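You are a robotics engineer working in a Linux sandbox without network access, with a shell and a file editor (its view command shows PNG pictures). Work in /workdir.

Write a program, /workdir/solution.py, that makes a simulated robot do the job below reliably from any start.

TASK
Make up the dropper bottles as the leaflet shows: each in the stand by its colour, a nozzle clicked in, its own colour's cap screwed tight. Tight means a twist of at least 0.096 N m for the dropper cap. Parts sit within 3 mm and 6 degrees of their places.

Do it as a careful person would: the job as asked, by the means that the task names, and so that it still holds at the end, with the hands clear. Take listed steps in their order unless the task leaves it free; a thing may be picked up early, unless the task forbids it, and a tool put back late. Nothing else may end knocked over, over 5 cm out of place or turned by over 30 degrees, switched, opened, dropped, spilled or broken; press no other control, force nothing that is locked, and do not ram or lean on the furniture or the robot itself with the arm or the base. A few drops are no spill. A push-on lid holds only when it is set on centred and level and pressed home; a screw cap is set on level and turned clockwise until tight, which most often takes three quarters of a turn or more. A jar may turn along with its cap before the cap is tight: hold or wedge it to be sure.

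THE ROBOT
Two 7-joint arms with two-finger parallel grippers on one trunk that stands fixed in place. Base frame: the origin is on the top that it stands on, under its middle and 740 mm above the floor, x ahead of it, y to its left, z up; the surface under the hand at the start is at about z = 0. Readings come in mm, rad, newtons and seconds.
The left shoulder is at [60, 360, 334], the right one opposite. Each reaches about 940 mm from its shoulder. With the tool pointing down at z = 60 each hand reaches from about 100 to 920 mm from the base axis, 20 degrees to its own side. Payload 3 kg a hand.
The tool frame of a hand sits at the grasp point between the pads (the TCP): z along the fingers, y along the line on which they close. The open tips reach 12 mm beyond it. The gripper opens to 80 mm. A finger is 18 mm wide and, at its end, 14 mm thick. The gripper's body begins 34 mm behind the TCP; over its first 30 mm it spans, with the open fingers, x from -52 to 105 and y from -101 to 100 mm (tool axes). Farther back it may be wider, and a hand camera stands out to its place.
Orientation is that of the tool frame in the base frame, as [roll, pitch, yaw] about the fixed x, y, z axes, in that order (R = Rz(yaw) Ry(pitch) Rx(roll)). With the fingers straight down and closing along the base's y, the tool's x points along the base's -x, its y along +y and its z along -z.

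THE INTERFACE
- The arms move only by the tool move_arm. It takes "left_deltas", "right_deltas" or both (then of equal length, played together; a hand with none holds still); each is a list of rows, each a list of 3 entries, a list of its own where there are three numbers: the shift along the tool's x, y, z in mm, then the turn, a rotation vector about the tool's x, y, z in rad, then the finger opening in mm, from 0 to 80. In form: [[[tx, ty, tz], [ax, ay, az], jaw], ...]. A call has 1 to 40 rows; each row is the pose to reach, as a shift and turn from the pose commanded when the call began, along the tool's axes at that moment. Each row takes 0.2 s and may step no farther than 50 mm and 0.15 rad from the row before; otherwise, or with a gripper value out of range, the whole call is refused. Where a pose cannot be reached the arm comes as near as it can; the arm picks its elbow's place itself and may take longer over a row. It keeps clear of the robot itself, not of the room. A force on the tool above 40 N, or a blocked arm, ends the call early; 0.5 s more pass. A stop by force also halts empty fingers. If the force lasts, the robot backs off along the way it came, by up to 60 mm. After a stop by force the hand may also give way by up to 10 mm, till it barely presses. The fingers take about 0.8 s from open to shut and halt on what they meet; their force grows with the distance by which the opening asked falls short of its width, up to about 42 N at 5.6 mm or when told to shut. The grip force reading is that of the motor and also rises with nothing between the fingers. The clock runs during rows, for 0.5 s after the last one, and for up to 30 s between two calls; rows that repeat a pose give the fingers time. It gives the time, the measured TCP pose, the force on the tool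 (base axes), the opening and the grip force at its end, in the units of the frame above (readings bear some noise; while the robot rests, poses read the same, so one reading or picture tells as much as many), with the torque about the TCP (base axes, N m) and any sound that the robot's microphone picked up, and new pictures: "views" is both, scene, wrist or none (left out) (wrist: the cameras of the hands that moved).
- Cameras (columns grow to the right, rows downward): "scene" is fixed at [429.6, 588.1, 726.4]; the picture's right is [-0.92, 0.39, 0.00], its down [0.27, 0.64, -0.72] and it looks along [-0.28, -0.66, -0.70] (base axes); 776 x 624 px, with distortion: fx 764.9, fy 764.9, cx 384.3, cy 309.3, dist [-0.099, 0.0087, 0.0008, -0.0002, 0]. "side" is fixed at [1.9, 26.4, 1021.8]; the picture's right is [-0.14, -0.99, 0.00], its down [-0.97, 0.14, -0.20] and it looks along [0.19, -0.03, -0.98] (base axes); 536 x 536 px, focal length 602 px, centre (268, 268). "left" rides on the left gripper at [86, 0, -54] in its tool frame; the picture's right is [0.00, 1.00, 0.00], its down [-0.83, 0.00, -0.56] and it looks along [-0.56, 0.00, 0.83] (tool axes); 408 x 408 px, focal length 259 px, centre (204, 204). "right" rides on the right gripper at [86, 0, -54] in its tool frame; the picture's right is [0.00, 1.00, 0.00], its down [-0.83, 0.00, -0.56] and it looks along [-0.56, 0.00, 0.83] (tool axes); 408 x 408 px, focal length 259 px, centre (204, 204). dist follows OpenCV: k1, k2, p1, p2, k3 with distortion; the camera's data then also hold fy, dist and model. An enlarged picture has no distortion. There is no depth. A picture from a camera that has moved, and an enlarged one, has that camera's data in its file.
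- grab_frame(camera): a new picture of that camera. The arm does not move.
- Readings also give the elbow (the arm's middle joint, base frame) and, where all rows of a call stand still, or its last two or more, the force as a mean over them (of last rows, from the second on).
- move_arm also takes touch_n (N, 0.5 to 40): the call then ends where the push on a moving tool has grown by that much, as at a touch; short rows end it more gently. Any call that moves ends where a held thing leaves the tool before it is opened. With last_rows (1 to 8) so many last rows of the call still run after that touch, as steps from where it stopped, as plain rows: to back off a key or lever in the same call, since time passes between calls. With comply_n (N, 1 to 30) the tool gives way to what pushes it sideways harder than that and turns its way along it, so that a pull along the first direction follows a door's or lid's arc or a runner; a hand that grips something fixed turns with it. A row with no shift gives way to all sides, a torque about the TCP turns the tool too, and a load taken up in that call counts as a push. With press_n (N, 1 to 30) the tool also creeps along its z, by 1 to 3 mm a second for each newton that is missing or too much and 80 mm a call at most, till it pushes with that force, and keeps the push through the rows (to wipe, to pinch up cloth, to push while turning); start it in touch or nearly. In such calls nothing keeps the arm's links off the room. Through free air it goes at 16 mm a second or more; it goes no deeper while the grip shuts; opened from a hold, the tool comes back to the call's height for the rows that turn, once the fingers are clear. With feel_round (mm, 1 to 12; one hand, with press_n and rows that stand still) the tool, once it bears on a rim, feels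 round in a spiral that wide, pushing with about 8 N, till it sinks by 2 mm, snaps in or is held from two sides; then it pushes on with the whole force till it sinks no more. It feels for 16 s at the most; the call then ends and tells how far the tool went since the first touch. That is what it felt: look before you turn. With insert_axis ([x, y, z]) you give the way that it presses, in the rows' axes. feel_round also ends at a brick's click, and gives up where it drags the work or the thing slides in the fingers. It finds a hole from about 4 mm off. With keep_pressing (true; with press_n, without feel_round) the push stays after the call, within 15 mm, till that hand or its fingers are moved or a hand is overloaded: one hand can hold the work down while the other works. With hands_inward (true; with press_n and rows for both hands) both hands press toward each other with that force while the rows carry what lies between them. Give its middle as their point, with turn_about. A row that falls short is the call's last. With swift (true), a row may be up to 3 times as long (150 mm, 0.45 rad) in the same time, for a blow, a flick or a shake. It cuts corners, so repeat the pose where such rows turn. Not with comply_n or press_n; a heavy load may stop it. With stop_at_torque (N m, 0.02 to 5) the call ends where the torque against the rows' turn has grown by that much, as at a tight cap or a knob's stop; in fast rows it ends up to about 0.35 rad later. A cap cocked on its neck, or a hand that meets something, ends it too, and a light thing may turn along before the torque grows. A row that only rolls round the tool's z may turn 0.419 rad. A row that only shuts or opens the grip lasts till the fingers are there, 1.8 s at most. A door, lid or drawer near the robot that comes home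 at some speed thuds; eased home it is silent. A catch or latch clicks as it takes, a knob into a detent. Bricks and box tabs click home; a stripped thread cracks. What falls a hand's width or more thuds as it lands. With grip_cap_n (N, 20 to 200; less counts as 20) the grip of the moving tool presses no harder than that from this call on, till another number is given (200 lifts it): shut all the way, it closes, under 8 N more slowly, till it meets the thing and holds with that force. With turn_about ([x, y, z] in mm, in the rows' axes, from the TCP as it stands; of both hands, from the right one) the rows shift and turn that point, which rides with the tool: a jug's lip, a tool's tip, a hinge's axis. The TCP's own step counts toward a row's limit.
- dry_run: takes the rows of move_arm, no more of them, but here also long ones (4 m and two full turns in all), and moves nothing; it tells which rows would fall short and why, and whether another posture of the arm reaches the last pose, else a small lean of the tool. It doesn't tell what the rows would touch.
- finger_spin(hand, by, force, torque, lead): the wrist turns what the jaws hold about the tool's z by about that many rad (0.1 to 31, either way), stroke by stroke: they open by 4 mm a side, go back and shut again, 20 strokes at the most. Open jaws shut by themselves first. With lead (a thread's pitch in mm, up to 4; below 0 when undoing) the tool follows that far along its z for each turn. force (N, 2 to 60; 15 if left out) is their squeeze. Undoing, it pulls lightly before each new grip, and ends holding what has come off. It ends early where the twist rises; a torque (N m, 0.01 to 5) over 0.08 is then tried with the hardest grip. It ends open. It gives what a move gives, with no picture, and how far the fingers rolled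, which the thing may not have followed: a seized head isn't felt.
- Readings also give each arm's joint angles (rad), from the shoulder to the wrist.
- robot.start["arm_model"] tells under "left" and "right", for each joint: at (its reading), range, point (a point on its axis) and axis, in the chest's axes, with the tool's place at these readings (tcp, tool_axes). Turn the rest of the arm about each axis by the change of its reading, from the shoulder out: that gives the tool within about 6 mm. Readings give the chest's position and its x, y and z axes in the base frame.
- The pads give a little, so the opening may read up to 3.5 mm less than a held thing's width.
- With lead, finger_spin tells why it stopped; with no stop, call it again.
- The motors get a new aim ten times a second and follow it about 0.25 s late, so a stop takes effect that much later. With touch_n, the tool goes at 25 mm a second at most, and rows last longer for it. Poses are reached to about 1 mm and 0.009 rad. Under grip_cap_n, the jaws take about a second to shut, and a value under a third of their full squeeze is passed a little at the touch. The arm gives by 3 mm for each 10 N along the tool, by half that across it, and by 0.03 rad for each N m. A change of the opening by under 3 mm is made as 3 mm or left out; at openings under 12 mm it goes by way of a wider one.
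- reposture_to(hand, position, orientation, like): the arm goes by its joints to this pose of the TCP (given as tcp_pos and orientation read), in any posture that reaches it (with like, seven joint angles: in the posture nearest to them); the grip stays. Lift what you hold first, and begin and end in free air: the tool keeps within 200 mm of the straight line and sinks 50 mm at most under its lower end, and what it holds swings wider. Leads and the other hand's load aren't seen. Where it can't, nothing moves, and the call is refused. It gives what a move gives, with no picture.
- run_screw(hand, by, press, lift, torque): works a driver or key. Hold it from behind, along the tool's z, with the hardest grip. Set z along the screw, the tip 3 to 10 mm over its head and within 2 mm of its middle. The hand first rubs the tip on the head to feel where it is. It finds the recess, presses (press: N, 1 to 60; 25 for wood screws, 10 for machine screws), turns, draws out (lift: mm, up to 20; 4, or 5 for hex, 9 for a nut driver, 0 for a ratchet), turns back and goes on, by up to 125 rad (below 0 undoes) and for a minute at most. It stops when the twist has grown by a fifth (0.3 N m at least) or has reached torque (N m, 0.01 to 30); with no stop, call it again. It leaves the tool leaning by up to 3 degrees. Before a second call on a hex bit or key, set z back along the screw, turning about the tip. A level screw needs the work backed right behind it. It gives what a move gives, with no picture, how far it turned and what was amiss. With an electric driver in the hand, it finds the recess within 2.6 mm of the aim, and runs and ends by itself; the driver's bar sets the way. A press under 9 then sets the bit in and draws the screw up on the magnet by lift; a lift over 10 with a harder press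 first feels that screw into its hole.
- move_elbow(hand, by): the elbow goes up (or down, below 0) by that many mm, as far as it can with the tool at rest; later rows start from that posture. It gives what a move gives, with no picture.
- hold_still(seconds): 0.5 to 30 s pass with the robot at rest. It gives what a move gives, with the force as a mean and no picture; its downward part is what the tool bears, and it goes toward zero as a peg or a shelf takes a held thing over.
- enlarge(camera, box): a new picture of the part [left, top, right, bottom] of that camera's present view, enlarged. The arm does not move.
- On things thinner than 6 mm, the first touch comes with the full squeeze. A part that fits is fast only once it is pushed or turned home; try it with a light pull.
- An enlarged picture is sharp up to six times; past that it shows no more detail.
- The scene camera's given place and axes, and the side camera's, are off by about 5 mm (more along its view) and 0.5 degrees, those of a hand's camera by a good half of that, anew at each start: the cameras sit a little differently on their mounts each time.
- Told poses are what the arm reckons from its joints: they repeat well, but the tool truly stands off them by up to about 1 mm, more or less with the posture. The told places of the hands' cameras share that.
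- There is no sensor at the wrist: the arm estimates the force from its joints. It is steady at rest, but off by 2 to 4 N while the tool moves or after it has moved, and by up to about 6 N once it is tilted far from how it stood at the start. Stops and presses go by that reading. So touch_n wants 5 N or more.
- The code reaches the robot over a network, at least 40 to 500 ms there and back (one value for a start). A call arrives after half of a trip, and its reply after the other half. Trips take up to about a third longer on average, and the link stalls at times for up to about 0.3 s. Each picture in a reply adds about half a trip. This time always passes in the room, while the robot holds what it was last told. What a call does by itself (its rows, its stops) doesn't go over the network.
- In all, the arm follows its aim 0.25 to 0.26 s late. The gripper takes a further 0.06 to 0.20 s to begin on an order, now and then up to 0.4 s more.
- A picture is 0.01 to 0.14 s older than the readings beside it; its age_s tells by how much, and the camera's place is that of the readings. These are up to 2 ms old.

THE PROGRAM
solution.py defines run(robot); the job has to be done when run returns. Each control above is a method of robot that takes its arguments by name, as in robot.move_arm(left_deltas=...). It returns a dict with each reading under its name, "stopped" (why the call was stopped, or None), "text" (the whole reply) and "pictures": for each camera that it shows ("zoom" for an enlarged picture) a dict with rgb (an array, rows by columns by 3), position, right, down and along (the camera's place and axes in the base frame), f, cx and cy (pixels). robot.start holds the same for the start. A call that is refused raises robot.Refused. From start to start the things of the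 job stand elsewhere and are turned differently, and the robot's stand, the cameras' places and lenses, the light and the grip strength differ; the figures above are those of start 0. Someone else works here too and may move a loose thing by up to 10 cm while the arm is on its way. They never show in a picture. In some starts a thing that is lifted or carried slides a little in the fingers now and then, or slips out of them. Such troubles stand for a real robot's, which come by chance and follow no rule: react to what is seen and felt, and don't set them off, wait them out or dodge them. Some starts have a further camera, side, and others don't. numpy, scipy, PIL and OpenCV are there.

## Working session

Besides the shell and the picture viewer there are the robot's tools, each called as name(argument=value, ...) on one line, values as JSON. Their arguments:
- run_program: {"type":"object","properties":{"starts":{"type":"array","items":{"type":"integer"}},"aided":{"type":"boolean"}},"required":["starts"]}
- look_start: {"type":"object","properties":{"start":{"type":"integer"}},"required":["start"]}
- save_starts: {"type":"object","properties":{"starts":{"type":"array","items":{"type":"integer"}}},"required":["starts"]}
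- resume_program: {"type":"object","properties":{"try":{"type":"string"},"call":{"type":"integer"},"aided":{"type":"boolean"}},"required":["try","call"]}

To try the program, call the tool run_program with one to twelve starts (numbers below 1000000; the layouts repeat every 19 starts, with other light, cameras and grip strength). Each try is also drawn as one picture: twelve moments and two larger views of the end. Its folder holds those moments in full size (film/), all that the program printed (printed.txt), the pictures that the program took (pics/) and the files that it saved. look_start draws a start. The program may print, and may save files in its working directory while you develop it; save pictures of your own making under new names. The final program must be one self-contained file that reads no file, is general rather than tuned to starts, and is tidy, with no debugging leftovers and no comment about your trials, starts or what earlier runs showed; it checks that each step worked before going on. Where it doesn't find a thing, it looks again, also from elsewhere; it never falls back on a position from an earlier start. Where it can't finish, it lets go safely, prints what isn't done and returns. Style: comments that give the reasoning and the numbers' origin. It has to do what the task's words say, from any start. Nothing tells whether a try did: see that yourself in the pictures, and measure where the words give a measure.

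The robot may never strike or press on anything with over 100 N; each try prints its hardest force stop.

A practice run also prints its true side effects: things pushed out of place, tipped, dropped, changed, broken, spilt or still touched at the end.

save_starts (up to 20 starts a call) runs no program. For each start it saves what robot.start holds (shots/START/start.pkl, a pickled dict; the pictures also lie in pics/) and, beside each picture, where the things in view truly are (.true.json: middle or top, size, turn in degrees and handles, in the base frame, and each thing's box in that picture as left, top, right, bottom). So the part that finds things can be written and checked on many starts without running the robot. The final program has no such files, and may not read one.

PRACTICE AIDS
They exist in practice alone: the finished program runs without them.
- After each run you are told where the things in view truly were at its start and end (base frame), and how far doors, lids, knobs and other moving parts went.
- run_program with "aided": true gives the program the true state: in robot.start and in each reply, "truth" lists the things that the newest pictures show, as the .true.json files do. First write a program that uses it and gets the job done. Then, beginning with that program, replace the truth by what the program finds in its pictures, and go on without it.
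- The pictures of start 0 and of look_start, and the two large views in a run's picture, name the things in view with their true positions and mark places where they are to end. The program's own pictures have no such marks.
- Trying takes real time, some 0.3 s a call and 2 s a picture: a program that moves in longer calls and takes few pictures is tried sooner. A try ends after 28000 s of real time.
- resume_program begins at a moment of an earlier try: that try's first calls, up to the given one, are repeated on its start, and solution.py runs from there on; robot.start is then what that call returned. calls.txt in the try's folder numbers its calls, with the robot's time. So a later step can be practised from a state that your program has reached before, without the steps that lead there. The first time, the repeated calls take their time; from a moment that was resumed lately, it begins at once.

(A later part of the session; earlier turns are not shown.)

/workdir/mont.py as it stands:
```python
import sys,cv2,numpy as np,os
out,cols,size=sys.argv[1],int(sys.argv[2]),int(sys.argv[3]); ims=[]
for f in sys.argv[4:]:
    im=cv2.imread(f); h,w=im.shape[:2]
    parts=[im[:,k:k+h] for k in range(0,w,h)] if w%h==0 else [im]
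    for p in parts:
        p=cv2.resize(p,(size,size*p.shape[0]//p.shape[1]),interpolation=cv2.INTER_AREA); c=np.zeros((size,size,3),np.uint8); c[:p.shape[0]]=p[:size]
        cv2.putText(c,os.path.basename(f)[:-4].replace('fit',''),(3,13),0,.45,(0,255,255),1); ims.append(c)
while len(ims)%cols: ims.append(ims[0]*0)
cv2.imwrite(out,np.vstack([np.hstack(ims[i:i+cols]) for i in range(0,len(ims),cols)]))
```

```bash
cd /workdir; grep -v "^      " runs/020_start6/log.txt | cut -c1-200 | head -150
```

```text
CLEAR t=0 real=0 ()
SURVEY t=8 real=5 ()
   table ('red', 'yellow', 'blue') [257.05  11.68] ['red cap [ 488. -328.   13.] ', 'nozzle [416.  11.   6.] ', 'blue cap [ 377. -305.   13.] ', 'red bottle [ 89. 156.  38.] ', 'blue bottle [287. 207.
TAKE t=62 real=75 red bottle at [ 89.46 155.77  38.25] axis [0.   0.01 1.  ] leans=False right fit open=46 cost=0.3
   measure_resting bottle #1 match=0.84 fits=1 d=[ 0.38 -0.98  0.05] w=[ 0. -0.  0.] at=[ 89.84 154.7   -0.64]
   measure_resting bottle #2 match=0.85 fits=1 d=[-0.09 -0.02  0.07] w=[ 0. -0. -0.] at=[ 89.77 154.8   -0.57]
   measure_resting bottle #3 match=0.80 fits=1 d=[0.06 0.01 0.06] w=[ 0. -0.  0.] at=[ 89.87 154.94  -0.51]
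PUT_IN t=101 real=101 right red
   measure_held bottle #4 match=0.72 fits=1 d=[-1.99  0.01  1.57] w=[-0.    0.02 -0.  ] at=[319.    32.26  71.44]
   measure_seat stand #5 match=0.74 fits=1 d=[-0.01 -1.28  0.  ] w=[0. 0. 0.] at=[257.04  10.4    0.  ]
LOWER t=118 real=119 right
   -> -1.9314697616010719
   look_at_seat neck #6 match=0.91 fits=2 d=[-1.09 -0.57  0.55] w=[0. 0. 0.] at=[317.51  29.52   4.45]
TAKE t=128 real=131 yellow bottle at [444.58 188.95  38.23] axis [-0. -0.  1.] leans=False right fit open=46 cost=0.2
   measure_resting bottle #7 match=0.83 fits=1 d=[ 0.51 -0.4   0.01] w=[ 0. -0.  0.] at=[445.2  188.59  -0.71]
   measure_resting bottle #8 match=0.83 fits=1 d=[ 0.11 -0.08  0.06] w=[-0. -0.  0.] at=[445.38 188.5   -0.65]
   measure_resting bottle #9 match=0.78 fits=1 d=[-0.01  0.02  0.17] w=[-0. -0. -0.] at=[445.43 188.5   -0.47]
PUT_IN t=169 real=157 right yellow
   measure_held bottle #10 match=0.75 fits=1 d=[-3.33 -0.03  2.38] w=[-0.    0.04  0.  ] at=[262.26   3.38  71.86]
   measure_seat stand #11 match=0.71 fits=1 d=[ 0.19 -0.09  0.  ] w=[ 0.  0. -0.] at=[257.23  10.31   0.  ]
LOWER t=189 real=178 right
   -> -1.7369117931999511
   look_at_seat neck #12 match=0.80 fits=2 d=[-1.91 -0.94  2.01] w=[ 0.  0. -0.] at=[259.23   1.26   5.91]
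TAKE t=199 real=190 blue bottle at [286.59 207.43  38.11] axis [-0. -0.  1.] leans=False right fit open=46 cost=0.3
   measure_resting bottle #13 match=0.76 fits=1 d=[ 1.26 -0.59  0.09] w=[0.   0.   0.01] at=[287.86 206.89  -0.75]
   measure_resting bottle #14 match=0.81 fits=1 d=[ 0.02 -0.03  0.19] w=[ 0.  0. -0.] at=[287.79 206.94  -0.56]
   measure_resting bottle #15 match=0.75 fits=1 d=[-0.06 -0.09 -0.01] w=[ 0.  0. -0.] at=[287.67 206.92  -0.56]
PUT_IN t=235 real=212 right blue
   measure_held bottle #16 match=0.74 fits=1 d=[-2.45 -0.02  2.04] w=[-0.    0.03 -0.  ] at=[202.31 -25.25  72.27]
   measure_seat stand #17 match=0.65 fits=1 d=[ 0.29 -0.23  0.  ] w=[ 0.    0.   -0.01] at=[257.52  10.07   0.  ]
LOWER t=263 real=241 right
   -> -1.867401114297465
   look_at_seat neck #18 match=0.90 fits=2 d=[1.33 0.41 0.71] w=[ 0.  0. -0.] at=[204.75 -24.86   4.61]
TAKE t=272 real=250 nozzle at [ 454.73 -126.8     5.74] axis [ 0.96 -0.09 -0.27] leans=False right give open=24 cost=0.2
   measure_resting nozzle #19 match=1.00 fits=1 d=[ 0.09 -0.29  0.13] w=[-0.   -0.    0.02] at=[ 445.69 -126.36    8.4 ]
   measure_resting nozzle #20 match=1.00 fits=1 d=[0.04 0.02 0.36] w=[-0. -0. -0.] at=[ 445.73 -126.33    8.75]
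   measure_resting nozzle #21 match=1.00 fits=1 d=[-0.12  0.    0.28] w=[-0. -0.  0.] at=[ 445.61 -126.33    9.02]
HAND_OVER t=314 real=275 right red
   X right reposture_to the right arm refuses: it found no way there; nothing moved
   measure_held nozzle #22 match=0.87 fits=1 d=[-1.26  0.78  1.79] w=[ 0.   -0.01  0.  ] at=[388.75   1.74 109.29]
   measure_held nozzle #23 match=0.90 fits=1 d=[ 0.12  0.12 -0.12] w=[ 0.   -0.   -0.01] at=[388.72   1.58 109.28]
   measure_held nozzle #24 match=0.90 fits=1 d=[ 0.16 -0.12 -0.01] w=[ 0.    0.   -0.01] at=[388.8    1.46 109.18]
PUT_IN t=363 real=316 left red
   measure_held nozzle #25 match=1.00 fits=1 d=[ 0.22 -0.04  0.99] w=[-0.01  0.01 -0.  ] at=[318.7   29.15 115.81]
   look_at_seat neck #26 match=0.89 fits=1 d=[-0.87  2.23  0.  ] w=[ 0.  0. -0.] at=[318.41  31.36   3.9 ]
PRESS t=378 real=331 left
   -> True
   look_at_seat nozzle #27 match=0.83 fits=2 d=[ 0.87 -0.18  0.77] w=[ 0.  0. -0.] at=[319.27  31.18  82.57]
TAKE t=410 real=374 nozzle at [ 475.06 -267.53    6.26] axis [ 0.89 -0.38 -0.27] leans=False left give open=24 cost=1.9
   measure_resting nozzle #28 match=1.00 fits=1 d=[0.1  0.91 0.06] w=[-0.   -0.    0.01] at=[ 466.7  -263.12    8.84]
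   measure_resting nozzle #29 match=0.99 fits=1 d=[-0.06 -0.1   0.09] w=[-0. -0.  0.] at=[ 466.64 -263.24    8.91]
   measure_resting nozzle #30 match=0.96 fits=1 d=[ 0.13  0.01 -0.24] w=[-0. -0. -0.] at=[ 466.77 -263.2     8.63]
HAND_OVER t=442 real=393 left yellow
   measure_held nozzle #31 match=0.86 fits=1 d=[-2.3  -0.16  0.7 ] w=[-0.   -0.02 -0.  ] at=[389.7   -2.09 111.59]
   measure_held nozzle #32 match=0.80 fits=1 d=[-0.24 -0.21  0.12] w=[-0. -0. -0.] at=[389.46  -2.34 111.7 ]
   measure_held nozzle #33 match=0.82 fits=1 d=[ 0.58  0.33 -0.16] w=[-0.  0. -0.] at=[389.76  -1.85 111.35]
PUT_IN t=498 real=443 right yellow
   measure_held nozzle #34 match=0.94 fits=1 d=[-1.25  0.01  0.97] w=[0.01 0.   0.  ] at=[260.75   3.17 115.62]
   look_at_seat neck #35 match=0.46 fits=1 d=[ 0.64 -0.94  0.  ] w=[ 0.  0. -0.] at=[261.99   0.99   3.9 ]
PRESS t=506 real=452 right
   -> True
   look_at_seat nozzle #36 match=0.73 fits=2 d=[1.11 0.57 0.6 ] w=[ 0.  0. -0.] at=[263.1    1.56  82.4 ]
TAKE t=540 real=500 nozzle at [416.24  11.29   6.06] axis [-0.37  0.89 -0.27] leans=False right give open=24 cost=1.9
   measure_resting nozzle #37 match=0.96 fits=1 d=[ 0.32 -1.56  0.05] w=[ 0.  0. -0.] at=[420.09   1.28   8.64]
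   measure_resting nozzle #38 match=0.96 fits=1 d=[ 0.07 -0.    0.07] w=[0. 0. 0.] at=[420.16   1.28   8.7 ]
   measure_resting nozzle #39 match=0.92 fits=1 d=[0.05 0.01 0.  ] w=[0. 0. 0.] at=[420.22   1.29   8.69]
HAND_OVER t=576 real=521 right blue
   measure_held nozzle #40 match=0.92 fits=1 d=[-1.6   0.51  0.95] w=[-0.   -0.    0.01] at=[389.62   1.34 110.95]
   measure_held nozzle #41 match=0.84 fits=1 d=[ 0.58 -0.14  0.02] w=[ 0.  0. -0.] at=[389.79   0.93 110.55]
   measure_held nozzle #42 match=0.85 fits=1 d=[ 0.43 -0.11 -0.05] w=[ 0.    0.   -0.01] at=[389.97   0.59 110.27]
PUT_IN t=620 real=558 left blue
   measure_held nozzle #43 match=1.00 fits=1 d=[-0.41 -0.03  0.64] w=[-0.01  0.01 -0.  ] at=[203.38 -25.79 116.17]
   look_at_seat neck #44 match=0.90 fits=1 d=[0.77 1.56 0.  ] w=[ 0.  0. -0.] at=[204.18 -23.71   3.9 ]
PRESS t=630 real=571 left
   -> True
   look_at_seat nozzle #45 match=0.81 fits=2 d=[ 0.74 -0.53  0.56] w=[ 0.  0. -0.] at=[204.93 -24.24  82.36]
TAKE t=665 real=617 yellow cap at [ 205.3  -233.21   12.49] axis [-0.67 -0.75 -0.  ] leans=False left give open=38 cost=0.3
   measure_resting cap #46 match=0.83 fits=1 d=[ 0.07 -0.24 -0.01] w=[ 0. -0.  0.] at=[ 205.37 -233.45   12.48]
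   measure_resting cap #47 match=0.78 fits=1 d=[-0.03  0.04 -0.1 ] w=[-0.  0.  0.] at=[ 205.34 -233.41   12.38]
   measure_resting cap #48 match=0.77 fits=1 d=[-0.05 -0.05 -0.06] w=[-0.  0. -0.] at=[ 205.29 -233.47   12.31]
HAND_OVER t=694 real=632 left yellow
   measure_held cap #49 match=0.77 fits=3 d=[ 1.33  0.14 -1.42] w=[-0.   -0.01  0.  ] at=[389.75   2.25 109.52]
   measure_held cap #50 match=0.71 fits=3 d=[-1.93  0.05  1.06] w=[ 0.    0.02 -0.  ] at=[389.81   0.14 110.14]
   measure_held cap #51 match=0.72 fits=1 d=[-0.16 -0.04  0.09] w=[0. 0. 0.] at=[389.76  -0.04 110.19]
PUT_IN t=745 real=672 right yellow
   X right reposture_to the right arm refuses: it found no way there; nothing moved
   measure_held cap #52 match=0.95 fits=1 d=[0.16 0.02 0.37] w=[-0.    0.01  0.  ] at=[261.53   2.13 150.03]
   look_at_seat nozzle #53 match=0.72 fits=1 d=[1.15 0.06 0.  ] w=[ 0.  0. -0.] at=[262.5    1.99  81.8 ]
LOWER t=761 real=687 right
   -> -0.8706253887002902
SCREW t=767 real=693 right yellow
   look_at_seat cap #54 match=0.91 fits=5 d=[ 0.37 -0.61  6.73] w=[ 0.  0. -0.] at=[262.87   1.38  97.23]
   look_at_seat cap #55 match=0.67 fits=5 d=[-2.02 -1.58  1.43] w=[ 0.  0. -0.] at=[260.48   0.41  91.93]
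   look_at_seat cap #56 match=0.94 fits=5 d=[ 0.25 -0.57  6.56] w=[ 0.  0. -0.] at=[262.74   1.42  97.06]
!!! the right arm cannot get to its place; looking again
CLEAR t=820 real=730 ()
SURVEY t=833 real=737 ()
   table ('red', 'yellow', 'blue') [256.96  11.58] ['red cap [ 488. -328.   13.] ', 'blue cap [ 377. -305.   13.] '] missing [('cap', 'yellow')]
RESUME t=873 real=771 ('yellow',)
   look_at_seat cap #57 match=0.86 fits=5 d=[ 1.47 -1.36  6.9 ] w=[0. 0. 0.] at=[262.31   2.1   97.4 ]
SCREW t=891 real=780 right yellow
   look_at_seat cap #58 match=0.91 fits=5 d=[ 0.55 -0.56  6.43] w=[0. 0. 0.] at=[262.85   1.54  96.93]
   look_at_seat cap #59 match=0.56 fits=5 d=[ 1.29 -2.34  7.16] w=[0. 0. 0.] at=[263.59  -0.24  97.66]
   look_at_seat cap #60 match=0.60 fits=5 d=[ 0.91 -2.69  6.6 ] w=[0. 0. 0.] at=[263.22  -0.59  97.1 ]
!!! the right arm cannot get to its place; looking again
CLEAR t=936 real=818 ()
SURVEY t=950 real=824 ()
   table ('red', 'yellow', 'blue') [259.08   8.05] ['red cap [ 488. -328.   13.] ', 'blue cap [ 377. -305.   13.] '] missing [('cap', 'yellow')]
RESUME t=989 real=857 ('yellow',)
   look_at_seat cap #61 match=0.69 fits=5 d=[ 2.93  1.24 -1.05] w=[0. 0. 0.] at=[265.11   0.84  89.45]
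SCREW t=1010 real=867 left yellow
   look_at_seat cap #62 match=0.72 fits=5 d=[-1.72 -1.63  5.4 ] w=[0. 0. 0.] at=[263.39  -0.79  95.9 ]
   look_at_seat cap #63 match=0.75 fits=5 d=[-0.74 -1.13  3.03] w=[0. 0. 0.] at=[264.38  -0.29  93.53]
   look_at_seat cap #64 match=0.79 fits=5 d=[-0.37 -1.56  0.82] w=[0. 0. 0.] at=[264.75  -0.72  91.32]
   look_at_seat cap #65 match=0.64 fits=5 d=[-0.48 -1.02 -0.76] w=[0. 0. 0.] at=[264.63  -0.19  89.74]
   look_at_seat cap #66 match=0.38 fits=5 d=[-0.32  0.33 -0.52] w=[0. 0. 0.] at=[264.79   1.17  89.98]
   look_at_seat cap #67 match=0.34 fits=2 d=[ 0.14 -0.66 -1.47] w=[0. 0. 0.] at=[265.26   0.18  89.03]
!!! the yellow cap is not home; looking again
CLEAR t=1112 real=970 ()
SURVEY t=1116 real=972 ()
   table ('red', 'yellow', 'blue') [260.16   7.99] ['red cap [ 488. -328.   13.] ', 'blue cap [ 377. -305.   13.] '] missing [('cap', 'yellow')]
RESUME t=1155 real=1011 ('yellow',)
   look_at_seat cap #68 match=0.41 fits=5 d=[ 0.08 -0.6   0.29] w=[0. 0. 0.] at=[263.37  -1.04  90.79]
SCREW t=1179 real=1024 left yellow
   look_at_seat cap #69 match=0.27 fits=5 d=[-0.02 -0.44  4.7 ] w=[0. 0. 0.] at=[263.35  -1.48  95.2 ]
!!! the yellow cap is not on its bottle; looking again
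CLEAR t=1181 real=1025 ()
SURVEY t=1187 real=1028 ()
   table ('red', 'yellow', 'blue') [259.71   8.13] ['red cap [ 488. -328.   13.] ', 'blue cap [ 377. -305.   13.] '] missing [('cap', 'yellow')]
RESUME t=1227 real=1064 ('yellow',)
   look_at_seat cap #70 match=0.34 fits=5 d=[ 0.54 -0.69  0.26] w=[ 0.  0. -0.] at=[263.37  -1.    90.76]
   table ('red', 'yellow', 'blue') [259.77   8.21] ['red cap [ 488. -328.   13.] ', 'blue cap [ 377. -305.   13.] '] missing [('cap', 'yellow')]
TAKE t=1286 real=1109 red cap at [ 487.63 -328.22   12.89] axis [-1.   -0.08 -0.  ] leans=False right give open=38 cost=0.6
   measure_resting cap #71 match=0.86 fits=1 d=[0.63 0.12 0.13] w=[-0.    0.   -0.02] at=[ 488.26 -328.1    13.01]
   measure_resting cap #72 match=0.86 fits=1 d=[0.05 0.06 0.19] w=[ 0. -0.  0.] at=[ 488.31 -328.04   13.2 ]
   measure_resting cap #73 match=0.85 fits=1 d=[ 0.03 -0.02 -0.01] w=[-0.  0. -0.] at=[ 488.34 -328.06   13.19]
HAND_OVER t=1324 real=1128 right red
   measure_held cap #74 match=0.80 fits=1 d=[-0.39  0.42  0.39] w=[-0.   -0.01 -0.01] at=[389.43   0.35 109.85]
   measure_held cap #75 match=0.84 fits=1 d=[0.07 0.05 0.01] w=[-0. -0.  0.] at=[389.39   0.3  109.79]
   measure_held cap #76 match=0.82 fits=1 d=[-0.38 -0.02  0.22] w=[-0.  0. -0.] at=[389.41   0.83 109.91]
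PUT_IN t=1367 real=1159 left red
   X left reposture_to the left arm refuses: it found no way there; nothing moved
   measure_held cap #77 match=0.99 fits=1 d=[ 0.58 -0.04 -0.05] w=[-0.   -0.02 -0.  ] at=[322.5   21.09 150.65]
   look_at_seat nozzle #78 match=0.74 fits=1 d=[ 1.87 -1.52  0.  ] w=[0. 0. 0.] at=[324.81  20.37  81.8 ]
LOWER t=1385 real=1175 left
   -> 0.26205775313925983
SCREW t=1390 real=1179 left red
   look_at_seat cap #79 match=0.94 fits=5 d=[-0.6   0.06  6.73] w=[0. 0. 0.] at=[324.22  20.43  97.23]
   look_at_seat cap #80 match=0.94 fits=5 d=[-0.25  0.3   5.46] w=[0. 0. 0.] at=[324.56  20.67  95.96]
   look_at_seat cap #81 match=0.96 fits=5 d=[-0.13  0.07  4.34] w=[0. 0. 0.] at=[324.68  20.44  94.84]
```

```bash
cd /workdir && awk '/^LOWER t=761/,/^SURVEY t=833/' runs/020_start6/log.txt | cut -c1-290 | sed 's/; the commanded pose.*//' ; echo; awk '/^SCREW t=1010/,/^SURVEY t=1116/' runs/020_start6/log.txt | cut -c1-290 | sed 's/; the commanded pose.*//' | tail -52; python mont.py v/m.png 6 300 runs/020_start6/fit05[2-9]*.jpg runs/020_start6/fit06*.jpg
```

```text
LOWER t=761 real=687 right
      763.1 r move_arm 4 {'touch_n': 8} p=[262.7, 1.9, 111.5] F=[0.0, -1.0, -1.0] Mz=0.1 w=26.0  ["stopped in row 4 (right hand): the force on the tool changed by as much as was asked
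   -> -0.8706253887002902
      765.6 r move_arm 1 {'grip_cap_n': 200} p=[262.8, 1.9, 111.4] F=[0.2, -2.2, -2.4] Mz=0.04 w=36.0  
SCREW t=767 real=693 right yellow
      768.1 r move_arm 1 {'grip_cap_n': 200} p=[262.8, 1.9, 111.4] F=[0.3, -2.2, -2.3] Mz=0.03 w=40.0  
   look_at_seat cap #54 match=0.91 fits=5 d=[ 0.37 -0.61  6.73] w=[ 0.  0. -0.] at=[262.87   1.38  97.23]
      771.0 r move_arm 1 {'touch_n': 10.0} p=[262.9, 2.0, 111.0] F=[-0.7, -0.6, 0.6] Mz=0.05 w=40.0  
      773.3 r move_arm 1  p=[262.7, 1.8, 110.2] F=[0.2, 0.1, 1.2] Mz=0.05 w=40.0  
      775.6 r move_arm 1  p=[261.8, 1.9, 111.6] F=[-0.3, -0.9, 0.3] Mz=0.0 w=40.0  
      777.9 r move_arm 1  p=[262.9, 1.8, 111.6] F=[-0.9, -1.9, 0.5] Mz=0.03 w=40.0  
      780.2 r move_arm 1  p=[262.6, 1.8, 110.5] F=[-0.8, -1.8, -0.3] Mz=0.04 w=40.0  
      781.8 r move_arm 1 {'grip_cap_n': 28} p=[262.7, 2.0, 110.5] F=[-0.3, 0.6, -1.3] Mz=-0.02 w=26.0  
      784.9 r move_arm 24 {'stop_at_torque': 0.3, 'press_n': 6} p=[277.0, -31.5, 84.3] F=[0.9, -0.9, 0.5] Mz=-0.13 w=8.0  ['stopped in row 6 (right hand): the held thing left the tool
      786.4 r move_arm 1 {'grip_cap_n': 200} p=[277.2, -31.6, 84.3] F=[0.5, -1.2, 0.0] Mz=-0.08 w=40.0  
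   look_at_seat cap #55 match=0.67 fits=5 d=[-2.02 -1.58  1.43] w=[ 0.  0. -0.] at=[260.48   0.41  91.93]
      790.6 r move_arm 3 {'touch_n': 10.0} p=[262.4, 2.5, 106.3] F=[-1.6, -2.5, 0.1] Mz=-0.04 w=40.0  
      792.9 r move_arm 1  p=[262.0, 1.6, 105.1] F=[-0.7, -0.4, 0.0] Mz=-0.07 w=40.0  
      795.2 r move_arm 1  p=[262.4, 2.2, 104.9] F=[-0.7, -0.9, 1.2] Mz=-0.04 w=40.0  
      797.6 r move_arm 1  p=[262.6, 2.1, 105.8] F=[0.3, -1.6, 0.4] Mz=-0.05 w=40.0  
      800.5 r move_arm 1 {'grip_cap_n': 28} p=[262.7, 2.1, 105.6] F=[-1.0, -0.9, -1.0] Mz=-0.04 w=25.8  
      804.1 r move_arm 40 {'stop_at_torque': 0.3, 'press_n': 16} p=[263.1, 2.3, 105.6] F=[-1.0, -1.5, 13.2] Mz=-0.06 w=25.8  ["right hand out of reach, approached as far as the arm can: row 7 (row 7: the arm would meet the robot's body; short by 0.0 mm and 0.017 rad)"]
      805.1 r move_arm 40 {'stop_at_torque': 0.3, 'press_n': 16} p=[263.1, 2.3, 105.6] F=[-1.6, -1.7, 13.3] Mz=-0.03 w=25.8  ["right hand out of reach, approached as far as the arm can: row 1 (row 1: the arm would meet the robot's body; short by 0.0 mm and 0.052 rad)"]
      806.1 r move_arm 8 {'stop_at_torque': 0.3, 'press_n': 16} p=[263.1, 2.3, 105.6] F=[-1.7, -1.7, 13.5] Mz=-0.04 w=25.8  ["right hand out of reach, approached as far as the arm can: row 1 (row 1: the arm would meet the robot's body; short by 0.0 mm and 0.052 rad)"]
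      808.1 r move_arm 1 {'grip_cap_n': 200} p=[263.2, 2.1, 105.7] F=[-0.3, -1.4, -0.7] Mz=0.01 w=39.8  
   look_at_seat cap #56 match=0.94 fits=5 d=[ 0.25 -0.57  6.56] w=[ 0.  0. -0.] at=[262.74   1.42  97.06]
      811.0 r move_arm 1 {'touch_n': 10.0} p=[263.2, 2.2, 105.8] F=[-0.7, -0.8, -0.8] Mz=0.01 w=39.8  
      813.3 r move_arm 1  p=[263.2, 2.1, 105.7] F=[-0.7, -0.8, -0.8] Mz=0.01 w=39.8  ["right hand out of reach, approached as far as the arm can: row 1 (row 1: the arm would meet the robot's body; short by 5.0 mm and 0.0 rad)"]
      815.7 r move_arm 1  p=[263.2, 2.1, 105.7] F=[-0.8, -0.9, -0.8] Mz=0.01 w=39.8  ["right hand out of reach, approached as far as the arm can: row 1 (row 1: the arm would meet the robot's body; short by 5.0 mm and 0.0 rad)"]
      818.0 r move_arm 1  p=[263.2, 2.1, 105.7] F=[-0.9, -0.9, -0.7] Mz=0.01 w=39.8  ["right hand out of reach, approached as far as the arm can: row 1 (row 1: the arm would meet the robot's body; short by 5.0 mm and 0.0 rad)"]
      820.3 r move_arm 1  p=[263.2, 2.1, 105.7] F=[-0.8, -0.8, -0.7] Mz=0.02 w=39.8  ["right hand out of reach, approached as far as the arm can: row 1 (row 1: the arm would meet the robot's body; short by 5.0 mm and 0.0 rad)"]
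!!! the right arm cannot get to its place; looking again
CLEAR t=820 real=730 ()
      823.7 r move_arm 13  p=[261.9, 1.7, 163.9] F=[-1.5, -1.8, -0.3] Mz=0.02 w=39.8  
      826.2 r reposture_to   p=[261.8, 2.0, 340.3] F=[-1.8, -0.1, 1.8] Mz=-0.01 w=39.8  
      829.9 r reposture_to   p=[352.6, -169.6, 330.3] F=[-1.1, 1.0, -1.2] Mz=-0.23 w=39.8 DQ=0.07 
      833.1 r reposture_to   p=[340.1, -399.8, 500.7] F=[-0.4, -0.8, -0.6] Mz=-0.14 w=39.8  
SURVEY t=833 real=737 ()

      1031.2 l hold_still  {'seconds': 0.5} p=[265.3, 0.7, 105.5] F=[1.0, -1.1, -1.1] Mz=0.04 w=39.6  ['stops so far: 1']
   look_at_seat cap #63 match=0.75 fits=5 d=[-0.74 -1.13  3.03] w=[0. 0. 0.] at=[264.38  -0.29  93.53]
      1032.7 l move_arm 1 {'touch_n': 10.0} p=[264.9, 0.7, 107.1] F=[0.0, -0.9, -1.3] Mz=0.07 w=39.6  ['stops so far: 1']
      1034.0 l hold_still  {'seconds': 0.5} p=[264.9, 0.8, 107.0] F=[0.1, -1.0, -1.2] Mz=0.09 w=39.6  ['stops so far: 1']
      1035.8 l move_arm 1 {'grip_cap_n': 28} p=[265.0, 0.6, 107.0] F=[0.1, -1.0, -1.1] Mz=0.09 w=25.3  ['stops so far: 1']
      1037.3 l hold_still  {'seconds': 0.5} p=[265.0, 0.6, 107.0] F=[0.1, -1.0, -1.2] Mz=0.08 w=25.3  ['stops so far: 1']
      1046.6 l move_arm 40 {'stop_at_torque': 0.3, 'press_n': 16} p=[264.3, -1.0, 104.6] F=[-4.1, -0.5, 15.2] Mz=0.1 w=25.2  ['stops so far: 1']
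      1048.0 l move_arm 3 {'stop_at_torque': 0.3, 'press_n': 16} p=[264.3, -1.2, 104.5] F=[-1.7, -0.5, 16.2] Mz=0.1 w=25.2  ['stops so far: 1']
      1049.7 l move_arm 1 {'grip_cap_n': 200} p=[264.1, -1.2, 104.6] F=[0.4, -0.7, 0.5] Mz=0.06 w=40.1  ['stops so far: 1']
      1051.0 l hold_still  {'seconds': 0.5} p=[264.1, -1.2, 104.7] F=[0.3, -0.7, 0.5] Mz=0.06 w=40.1  ['stops so far: 1']
      1054.8 l move_arm 14  p=[265.6, 1.1, 100.4] F=[1.3, -0.3, -0.9] Mz=0.05 w=40.1  ['stops so far: 1']
      1056.1 l hold_still  {'seconds': 0.5} p=[265.6, 1.3, 100.2] F=[0.9, 0.0, -1.0] Mz=0.02 w=40.1  ['stops so far: 1']
   look_at_seat cap #64 match=0.79 fits=5 d=[-0.37 -1.56  0.82] w=[0. 0. 0.] at=[264.75  -0.72  91.32]
      1057.6 l move_arm 1 {'touch_n': 10.0} p=[264.5, 0.5, 104.5] F=[0.1, 0.1, -1.3] Mz=0.31 w=40.1  ['stops so far: 1']
      1058.9 l hold_still  {'seconds': 0.5} p=[264.5, 0.4, 104.5] F=[0.1, 0.1, -1.3] Mz=0.33 w=40.1  ['stops so far: 1']
      1059.9 l move_arm 1  p=[264.5, 0.4, 104.5] F=[0.1, 0.1, -1.3] Mz=0.33 w=40.1  ['stops so far: 1']
      1061.2 l hold_still  {'seconds': 0.5} p=[264.5, 0.4, 104.5] F=[0.0, 0.1, -1.2] Mz=0.34 w=40.1  ['stops so far: 1']
      1062.2 l move_arm 1  p=[265.0, 1.5, 104.7] F=[-0.1, -0.8, -1.0] Mz=0.3 w=40.1  ['stops so far: 1']
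      1063.5 l hold_still  {'seconds': 0.5} p=[265.0, 1.6, 104.6] F=[0.0, -0.7, -1.0] Mz=0.34 w=40.1  ['stops so far: 1']
      1064.5 l move_arm 1  p=[265.0, 1.5, 104.6] F=[0.0, -0.7, -1.1] Mz=0.34 w=40.1  ['stops so far: 1']
      1065.8 l hold_still  {'seconds': 0.5} p=[265.0, 1.5, 104.6] F=[-0.1, -0.7, -1.0] Mz=0.31 w=40.1  ['stops so far: 1']
      1066.8 l move_arm 1  p=[265.3, 0.7, 104.4] F=[-0.8, 0.0, -0.8] Mz=0.31 w=40.1  ['stops so far: 1']
      1068.5 l move_arm 1 {'grip_cap_n': 28} p=[265.3, 0.6, 104.4] F=[-0.8, 0.0, -0.8] Mz=0.31 w=25.5  ['stops so far: 1']
      1069.8 l hold_still  {'seconds': 0.5} p=[265.3, 0.6, 104.4] F=[-0.7, -0.1, -0.7] Mz=0.31 w=25.5  ['stops so far: 1']
      1078.5 l move_arm 40 {'stop_at_torque': 0.3, 'press_n': 16} p=[264.8, -1.9, 102.8] F=[-4.7, -2.5, 13.6] Mz=-0.08 w=25.3  ['stops so far: 1']
      1081.3 l move_arm 40 {'stop_at_torque': 0.3, 'press_n': 16} p=[264.9, -1.3, 102.9] F=[1.1, -1.7, 0.1] Mz=0.08 w=25.3  ['stops so far: 1', 'stopped in row 7 (left hand): the torque grew by the amount asked
      1082.5 l move_arm 1 {'grip_cap_n': 200} p=[264.8, -1.4, 102.8] F=[1.4, -1.5, 0.0] Mz=0.1 w=40.1  ['stops so far: 1']
      1083.8 l hold_still  {'seconds': 0.5} p=[264.8, -1.4, 102.8] F=[1.3, -1.5, 0.1] Mz=0.11 w=40.1  ['stops so far: 1']
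      1086.4 l move_arm 9  p=[265.3, -1.0, 103.1] F=[1.4, -0.2, 2.6] Mz=-0.16 w=40.1  ['stops so far: 1']
      1087.7 l hold_still  {'seconds': 0.5} p=[265.1, -1.0, 103.0] F=[1.3, -0.1, 2.5] Mz=-0.13 w=40.1  ['stops so far: 1']
   look_at_seat cap #65 match=0.64 fits=5 d=[-0.48 -1.02 -0.76] w=[0. 0. 0.] at=[264.63  -0.19  89.74]
      1089.2 l move_arm 1 {'touch_n': 10.0} p=[264.4, 0.4, 102.7] F=[1.2, 0.1, 1.1] Mz=0.06 w=40.1  ['stops so far: 1']
      1090.6 l hold_still  {'seconds': 0.5} p=[264.8, 0.4, 102.6] F=[1.0, 0.2, 1.4] Mz=0.1 w=40.1  ['stops so far: 1']
      1091.6 l move_arm 1  p=[265.4, 0.1, 102.8] F=[0.5, 0.1, 1.7] Mz=0.02 w=40.1  ['stops so far: 1']
      1092.9 l hold_still  {'seconds': 0.5} p=[265.3, 0.2, 102.7] F=[0.5, 0.1, 1.6] Mz=0.04 w=40.1  ['stops so far: 1']
      1093.9 l move_arm 1  p=[265.0, 0.9, 103.1] F=[0.8, -0.5, 0.4] Mz=0.02 w=40.1  ['stops so far: 1']
      1095.1 l hold_still  {'seconds': 0.5} p=[265.0, 0.8, 103.2] F=[0.8, -0.4, 0.5] Mz=0.01 w=40.1  ['stops so far: 1']
      1096.8 l move_arm 1 {'grip_cap_n': 28} p=[264.8, 1.1, 104.0] F=[1.4, -0.5, -0.6] Mz=-0.01 w=26.0  ['stops so far: 1']
      1098.1 l hold_still  {'seconds': 0.5} p=[264.8, 1.0, 104.0] F=[1.3, -0.4, -0.6] Mz=-0.05 w=25.8  ['stops so far: 1']
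      1103.7 l move_arm 40 {'stop_at_torque': 0.3, 'press_n': 16} p=[266.1, -1.4, 103.5] F=[0.4, -0.6, 2.9] Mz=0.11 w=25.8  ['stops so far: 1', 'stopped in row 18 (left hand): the torque grew by the amount asked
      1104.9 l move_arm 1 {'grip_cap_n': 200} p=[266.1, -1.3, 103.6] F=[0.2, -0.2, 0.3] Mz=0.11 w=40.0  ['stops so far: 1']
      1106.2 l hold_still  {'seconds': 0.5} p=[266.1, -1.4, 103.6] F=[0.2, -0.2, 0.3] Mz=0.11 w=40.0  ['stops so far: 1']
      1107.5 l move_arm 3  p=[266.5, -1.6, 104.0] F=[0.6, 0.7, 0.9] Mz=0.07 w=40.0  ['stops so far: 1']
      1108.9 l hold_still  {'seconds': 0.5} p=[266.6, -1.6, 104.0] F=[0.6, 0.9, 1.2] Mz=0.06 w=40.0  ['stops so far: 1']
   look_at_seat cap #66 match=0.38 fits=5 d=[-0.32  0.33 -0.52] w=[0. 0. 0.] at=[264.79   1.17  89.98]
      1111.2 l move_arm 5  p=[261.2, -0.1, 163.2] F=[0.8, 1.3, -2.8] Mz=0.05 w=40.0  ['stops so far: 1']
      1112.5 l hold_still  {'seconds': 0.5} p=[261.4, 0.0, 163.0] F=[0.8, 1.4, -2.8] Mz=0.05 w=40.0  ['stops so far: 1']
   look_at_seat cap #67 match=0.34 fits=2 d=[ 0.14 -0.66 -1.47] w=[0. 0. 0.] at=[265.26   0.18  89.03]
!!! the yellow cap is not home; looking again
CLEAR t=1112 real=970 ()
      1116.3 l reposture_to   p=[339.7, 400.0, 500.1] F=[1.1, -2.1, 0.4] Mz=0.05 w=40.0  ['stops so far: 1']
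SURVEY t=1116 real=972 ()
```

View /workdir/v/m.png

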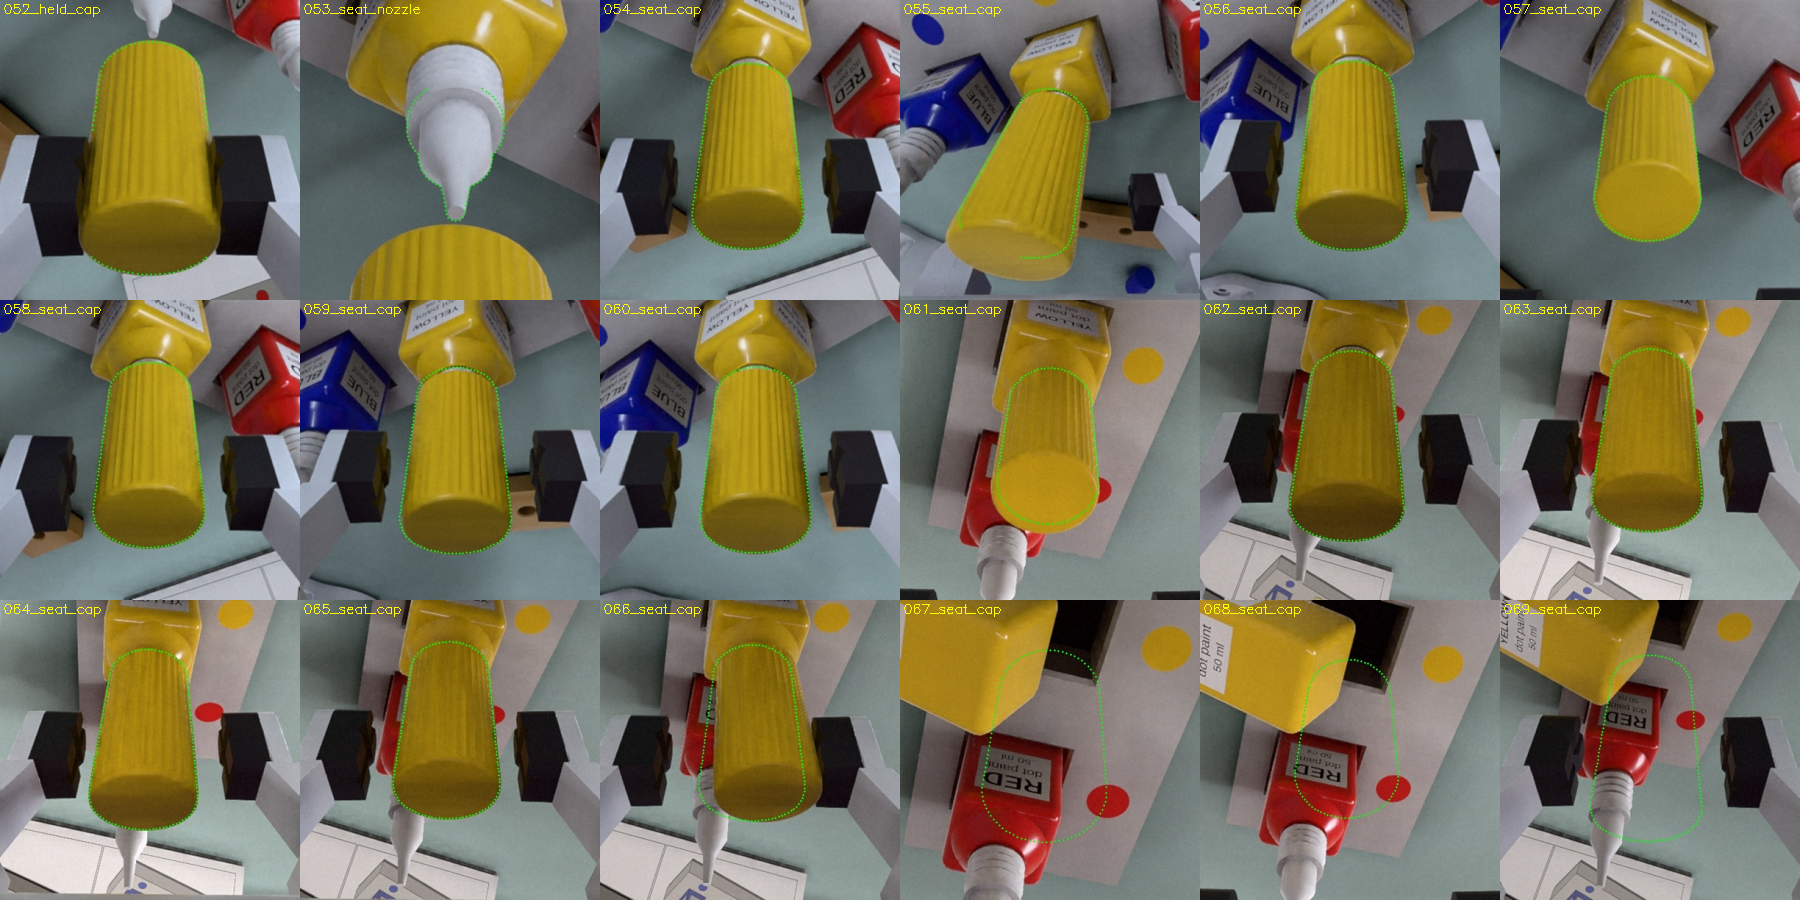

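```bash
cd /workdir && grep -n "" runs/020_start6/calls.txt | awk -F'[ :]' 'NR<4' | cut -c1-200; grep -n "press_n" runs/020_start6/calls.txt | head -8 | cut -c1-400; grep -n "held thing left\|robot's body" runs/020_start6/log.txt runs/020_start1/log.txt | cut -c1-420 | head -30; cat dev/cap2.py
```

```text
1:1 1.7 s move_arm
2:2 4.5 s reposture_to
3:3 5.9 s move_arm
runs/020_start6/log.txt:364:      784.9 r move_arm 24 {'stop_at_torque': 0.3, 'press_n': 6} p=[277.0, -31.5, 84.3] F=[0.9, -0.9, 0.5] Mz=-0.13 w=8.0  ['stopped in row 6 (right hand): the held thing left the tool; the commanded pose is now the measured one']
runs/020_start6/log.txt:372:      804.1 r move_arm 40 {'stop_at_torque': 0.3, 'press_n': 16} p=[263.1, 2.3, 105.6] F=[-1.0, -1.5, 13.2] Mz=-0.06 w=25.8  ["right hand out of reach, approached as far as the arm can: row 7 (row 7: the arm would meet the robot's body; short by 0.0 mm and 0.017 rad)"]
runs/020_start6/log.txt:373:      805.1 r move_arm 40 {'stop_at_torque': 0.3, 'press_n': 16} p=[263.1, 2.3, 105.6] F=[-1.6, -1.7, 13.3] Mz=-0.03 w=25.8  ["right hand out of reach, approached as far as the arm can: row 1 (row 1: the arm would meet the robot's body; short by 0.0 mm and 0.052 rad)"]
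runs/020_start6/log.txt:374:      806.1 r move_arm 8 {'stop_at_torque': 0.3, 'press_n': 16} p=[263.1, 2.3, 105.6] F=[-1.7, -1.7, 13.5] Mz=-0.04 w=25.8  ["right hand out of reach, approached as far as the arm can: row 1 (row 1: the arm would meet the robot's body; short by 0.0 mm and 0.052 rad)"]
runs/020_start6/log.txt:378:      813.3 r move_arm 1  p=[263.2, 2.1, 105.7] F=[-0.7, -0.8, -0.8] Mz=0.01 w=39.8  ["right hand out of reach, approached as far as the arm can: row 1 (row 1: the arm would meet the robot's body; short by 5.0 mm and 0.0 rad)"]
runs/020_start6/log.txt:379:      815.7 r move_arm 1  p=[263.2, 2.1, 105.7] F=[-0.8, -0.9, -0.8] Mz=0.01 w=39.8  ["right hand out of reach, approached as far as the arm can: row 1 (row 1: the arm would meet the robot's body; short by 5.0 mm and 0.0 rad)"]
runs/020_start6/log.txt:380:      818.0 r move_arm 1  p=[263.2, 2.1, 105.7] F=[-0.9, -0.9, -0.7] Mz=0.01 w=39.8  ["right hand out of reach, approached as far as the arm can: row 1 (row 1: the arm would meet the robot's body; short by 5.0 mm and 0.0 rad)"]
runs/020_start6/log.txt:381:      820.3 r move_arm 1  p=[263.2, 2.1, 105.7] F=[-0.8, -0.8, -0.7] Mz=0.02 w=39.8  ["right hand out of reach, approached as far as the arm can: row 1 (row 1: the arm would meet the robot's body; short by 5.0 mm and 0.0 rad)"]
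runs/020_start6/log.txt:415:      910.0 r move_arm 24 {'stop_at_torque': 0.3, 'press_n': 6} p=[264.5, -0.2, 107.7] F=[-1.2, -2.9, -0.1] Mz=-0.14 w=25.2  ["right hand out of reach, approached as far as the arm can: row 7 (row 7: the arm would meet the robot's body; short by 0.0 mm and 0.122 rad)", 'stops so far: 1', "stopped in row 7 (right hand): the arm was blocked (arm near the robot's body); the commanded pose is 
runs/020_start6/log.txt:423:      919.9 r move_arm 40 {'stop_at_torque': 0.3, 'press_n': 16} p=[264.5, 3.0, 110.5] F=[-0.4, -1.6, 19.1] Mz=-0.09 w=25.2  ["right hand out of reach, approached as far as the arm can: row 3 (row 3: the arm would meet the robot's body; short by 0.0 mm and 0.052 rad)", 'stops so far: 1']
runs/020_start6/log.txt:424:      920.9 r move_arm 40 {'stop_at_torque': 0.3, 'press_n': 16} p=[264.3, 3.1, 110.5] F=[0.7, -2.4, 21.4] Mz=-0.11 w=25.2  ["right hand out of reach, approached as far as the arm can: row 1 (row 1: the arm would meet the robot's body; short by 0.0 mm and 0.052 rad)", 'stops so far: 1']
runs/020_start6/log.txt:425:      921.9 r move_arm 10 {'stop_at_torque': 0.3, 'press_n': 16} p=[264.1, 3.2, 110.4] F=[1.0, -1.5, 19.2] Mz=-0.12 w=25.2  ["right hand out of reach, approached as far as the arm can: row 1 (row 1: the arm would meet the robot's body; short by 0.0 mm and 0.052 rad)", 'stops so far: 1']
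runs/020_start6/log.txt:429:      927.1 r move_arm 1 {'touch_n': 10.0} p=[264.1, 3.3, 110.7] F=[0.4, -1.4, -0.3] Mz=-0.16 w=40.1  ["right hand out of reach, approached as far as the arm can: row 1 (row 1: the arm would meet the robot's body; short by 8.0 mm and 0.017 rad)", 'stops so far: 1']
runs/020_start1/log.txt:525:      970.2 r move_arm 24 {'stop_at_torque': 0.3, 'press_n': 6} p=[344.9, 33.9, 110.6] F=[-0.6, 1.2, 1.5] Mz=0.01 w=26.0  ["right hand out of reach, approached as far as the arm can: row 7 (row 7: the arm would meet the robot's body; short by 0.0 mm and 0.192 rad)", 'stops so far: 1', "stopped in row 7 (right hand): the arm was blocked (arm near the robot's body); the commanded pose is now
runs/020_start1/log.txt:533:      978.3 r move_arm 40 {'stop_at_torque': 0.3, 'press_n': 16} p=[344.1, 35.1, 110.3] F=[-0.4, 0.1, 0.7] Mz=-0.2 w=26.0  ["right hand out of reach, approached as far as the arm can: row 3 (row 3: the arm would meet the robot's body; short by 0.0 mm and 0.035 rad)", 'the right forearm leant on something, up to 15 N', 'stops so far: 2', "stopped in row 4 (right hand): the arm was blocked (
runs/020_start1/log.txt:548:      992.2 r move_arm 40 {'stop_at_torque': 0.3, 'press_n': 16} p=[344.1, 35.1, 110.2] F=[-0.1, 0.4, -0.4] Mz=-0.19 w=26.0  ["right hand out of reach, approached as far as the arm can: row 1 (row 1: the arm would meet the robot's body; short by 0.0 mm and 0.052 rad)", 'stops so far: 2']
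runs/020_start1/log.txt:549:      993.0 r move_arm 40 {'stop_at_torque': 0.3, 'press_n': 16} p=[344.1, 35.1, 110.2] F=[0.0, 0.4, -0.5] Mz=-0.19 w=26.0  ["right hand out of reach, approached as far as the arm can: row 1 (row 1: the arm would meet the robot's body; short by 0.0 mm and 0.052 rad)", 'stops so far: 2']
runs/020_start1/log.txt:550:      993.8 r move_arm 10 {'stop_at_torque': 0.3, 'press_n': 16} p=[344.1, 35.1, 110.2] F=[0.1, 0.5, -0.6] Mz=-0.19 w=26.0  ["right hand out of reach, approached as far as the arm can: row 1 (row 1: the arm would meet the robot's body; short by 0.0 mm and 0.052 rad)", 'stops so far: 2']
runs/020_start1/log.txt:565:      1007.3 r move_arm 26 {'stop_at_torque': 0.3, 'press_n': 16} p=[344.0, 35.1, 110.1] F=[-0.2, 0.6, -0.5] Mz=-0.19 w=26.0  ["right hand out of reach, approached as far as the arm can: row 1 (row 1: the arm would meet the robot's body; short by 0.0 mm and 0.192 rad)", 'stops so far: 2']
runs/020_start1/log.txt:580:      1021.4 r move_arm 26 {'stop_at_torque': 0.3, 'press_n': 16} p=[344.0, 35.1, 110.1] F=[-0.1, 0.3, -0.6] Mz=-0.2 w=26.0  ["right hand out of reach, approached as far as the arm can: row 1 (row 1: the arm would meet the robot's body; short by 0.0 mm and 0.192 rad)", 'stops so far: 2']
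runs/020_start1/log.txt:595:      1035.2 r move_arm 26 {'stop_at_torque': 0.3, 'press_n': 16} p=[344.0, 35.1, 110.0] F=[-0.1, 0.5, -0.5] Mz=-0.2 w=26.0  ["right hand out of reach, approached as far as the arm can: row 1 (row 1: the arm would meet the robot's body; short by 0.0 mm and 0.192 rad)", 'stops so far: 2']
runs/020_start1/log.txt:610:      1048.9 r move_arm 26 {'stop_at_torque': 0.3, 'press_n': 16} p=[344.0, 35.1, 109.9] F=[0.1, 0.5, -0.6] Mz=-0.2 w=26.0  ["right hand out of reach, approached as far as the arm can: row 1 (row 1: the arm would meet the robot's body; short by 0.0 mm and 0.192 rad)", 'stops so far: 2']
runs/020_start1/log.txt:625:      1062.7 r move_arm 26 {'stop_at_torque': 0.3, 'press_n': 16} p=[344.0, 35.1, 109.8] F=[-0.1, 0.6, -0.5] Mz=-0.2 w=26.0  ["right hand out of reach, approached as far as the arm can: row 1 (row 1: the arm would meet the robot's body; short by 0.0 mm and 0.192 rad)", 'stops so far: 2']
runs/020_start1/log.txt:640:      1076.2 r move_arm 26 {'stop_at_torque': 0.3, 'press_n': 16} p=[343.9, 35.1, 109.6] F=[-0.2, 0.5, -0.5] Mz=-0.21 w=26.0  ["right hand out of reach, approached as far as the arm can: row 1 (row 1: the arm would meet the robot's body; short by 0.0 mm and 0.192 rad)", 'stops so far: 2']
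runs/020_start1/log.txt:655:      1090.0 r move_arm 26 {'stop_at_torque': 0.3, 'press_n': 16} p=[343.9, 35.1, 109.6] F=[0.0, 1.0, 0.2] Mz=-0.15 w=26.0  ["right hand out of reach, approached as far as the arm can: row 1 (row 1: the arm would meet the robot's body; short by 0.0 mm and 0.192 rad)", 'stops so far: 2']
runs/020_start1/log.txt:670:      1103.8 r move_arm 26 {'stop_at_torque': 0.3, 'press_n': 16} p=[343.9, 35.0, 109.7] F=[1.1, 0.8, 0.8] Mz=-0.14 w=26.0  ["right hand out of reach, approached as far as the arm can: row 1 (row 1: the arm would meet the robot's body; short by 0.0 mm and 0.192 rad)", 'stops so far: 2']
runs/020_start1/log.txt:685:      1117.8 r move_arm 26 {'stop_at_torque': 0.3, 'press_n': 16} p=[343.9, 35.0, 109.6] F=[1.0, 1.1, 0.9] Mz=-0.15 w=26.0  ["right hand out of reach, approached as far as the arm can: row 1 (row 1: the arm would meet the robot's body; short by 0.0 mm and 0.192 rad)", 'stops so far: 2']
runs/020_start1/log.txt:700:      1131.5 r move_arm 26 {'stop_at_torque': 0.3, 'press_n': 16} p=[344.0, 34.9, 109.7] F=[1.1, 1.0, 0.7] Mz=-0.15 w=26.0  ["right hand out of reach, approached as far as the arm can: row 1 (row 1: the arm would meet the robot's body; short by 0.0 mm and 0.192 rad)", 'stops so far: 2']
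runs/020_start1/log.txt:715:      1145.3 r move_arm 26 {'stop_at_torque': 0.3, 'press_n': 16} p=[344.0, 35.1, 110.7] F=[0.3, 1.4, 3.5] Mz=-0.26 w=26.0  ["right hand out of reach, approached as far as the arm can: row 1 (row 1: the arm would meet the robot's body; short by 0.0 mm and 0.192 rad)", 'stops so far: 2']
runs/020_start1/log.txt:730:      1159.1 r move_arm 26 {'stop_at_torque': 0.3, 'press_n': 16} p=[344.1, 35.1, 110.0] F=[-0.1, 0.2, 1.0] Mz=-0.37 w=26.0  ["right hand out of reach, approached as far as the arm can: row 1 (row 1: the arm would meet the robot's body; short by 0.0 mm and 0.192 rad)", 'stops so far: 2']
def run(robot):
    L, Rt = setup(robot, 1); L.jaw = 36; L.mount = shift(0.99, .13, -2.84) @ MOUNT
    C = shift(298, -11, 92)
    def capz():
        v = L.look(C[:3, 3], 35); N, s = fit([v], CAP, C, (3, 3, 4, .03, .03, 0), 3); log('CAP', N[:3, 3], N[:3, 2], s, L.opening, L.force, draw('c', [v], CAP, N))
    def back():
        L.grip(40); capz(); room = L.chain.high[6] - L.joints[6] - 0.3
        n = int(room/0.4) + 1
        L.call('move_arm', left_deltas=[[[0, 0, 0], [0, 0, -room*(k+1)/n], 40] for k in range(n)]); L.rest(); capz()
    back(); L.move(shift(z=-5) @ L.tool); total = 0
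    L.grip(0, 25)
    L.call('move_arm', left_deltas=[[[0, 0, 0], [0, 0, .3*(k+1)], 0] for k in range(10)], press_n=5, stop_at_torque=0.3); back()
    L.grip(0, 35); out = []
    L.call('move_arm', left_deltas=[[[0, 0, 0], [0, 0, 0], 0]]*8, press_n=18, keep_pressing=True)
    for k in range(60):
        r = L.call('move_arm', left_deltas=[[[0, 0, 0], [0, 0, .06], 0]], press_n=18, keep_pressing=True)
        log('turn', f'{L.joints[6]:.2f} Mz {r["left_moment"][2]:.2f}', L.tool[:3, 3], L.force, L.opening, extra(r) or '')
        if r['stopped'] or np.hypot(*L.force[:2]) > 9: break
    L.grip(40); capz(); L.move(shift(z=70) @ L.tool, 20); draw('done', [L.look()])
```

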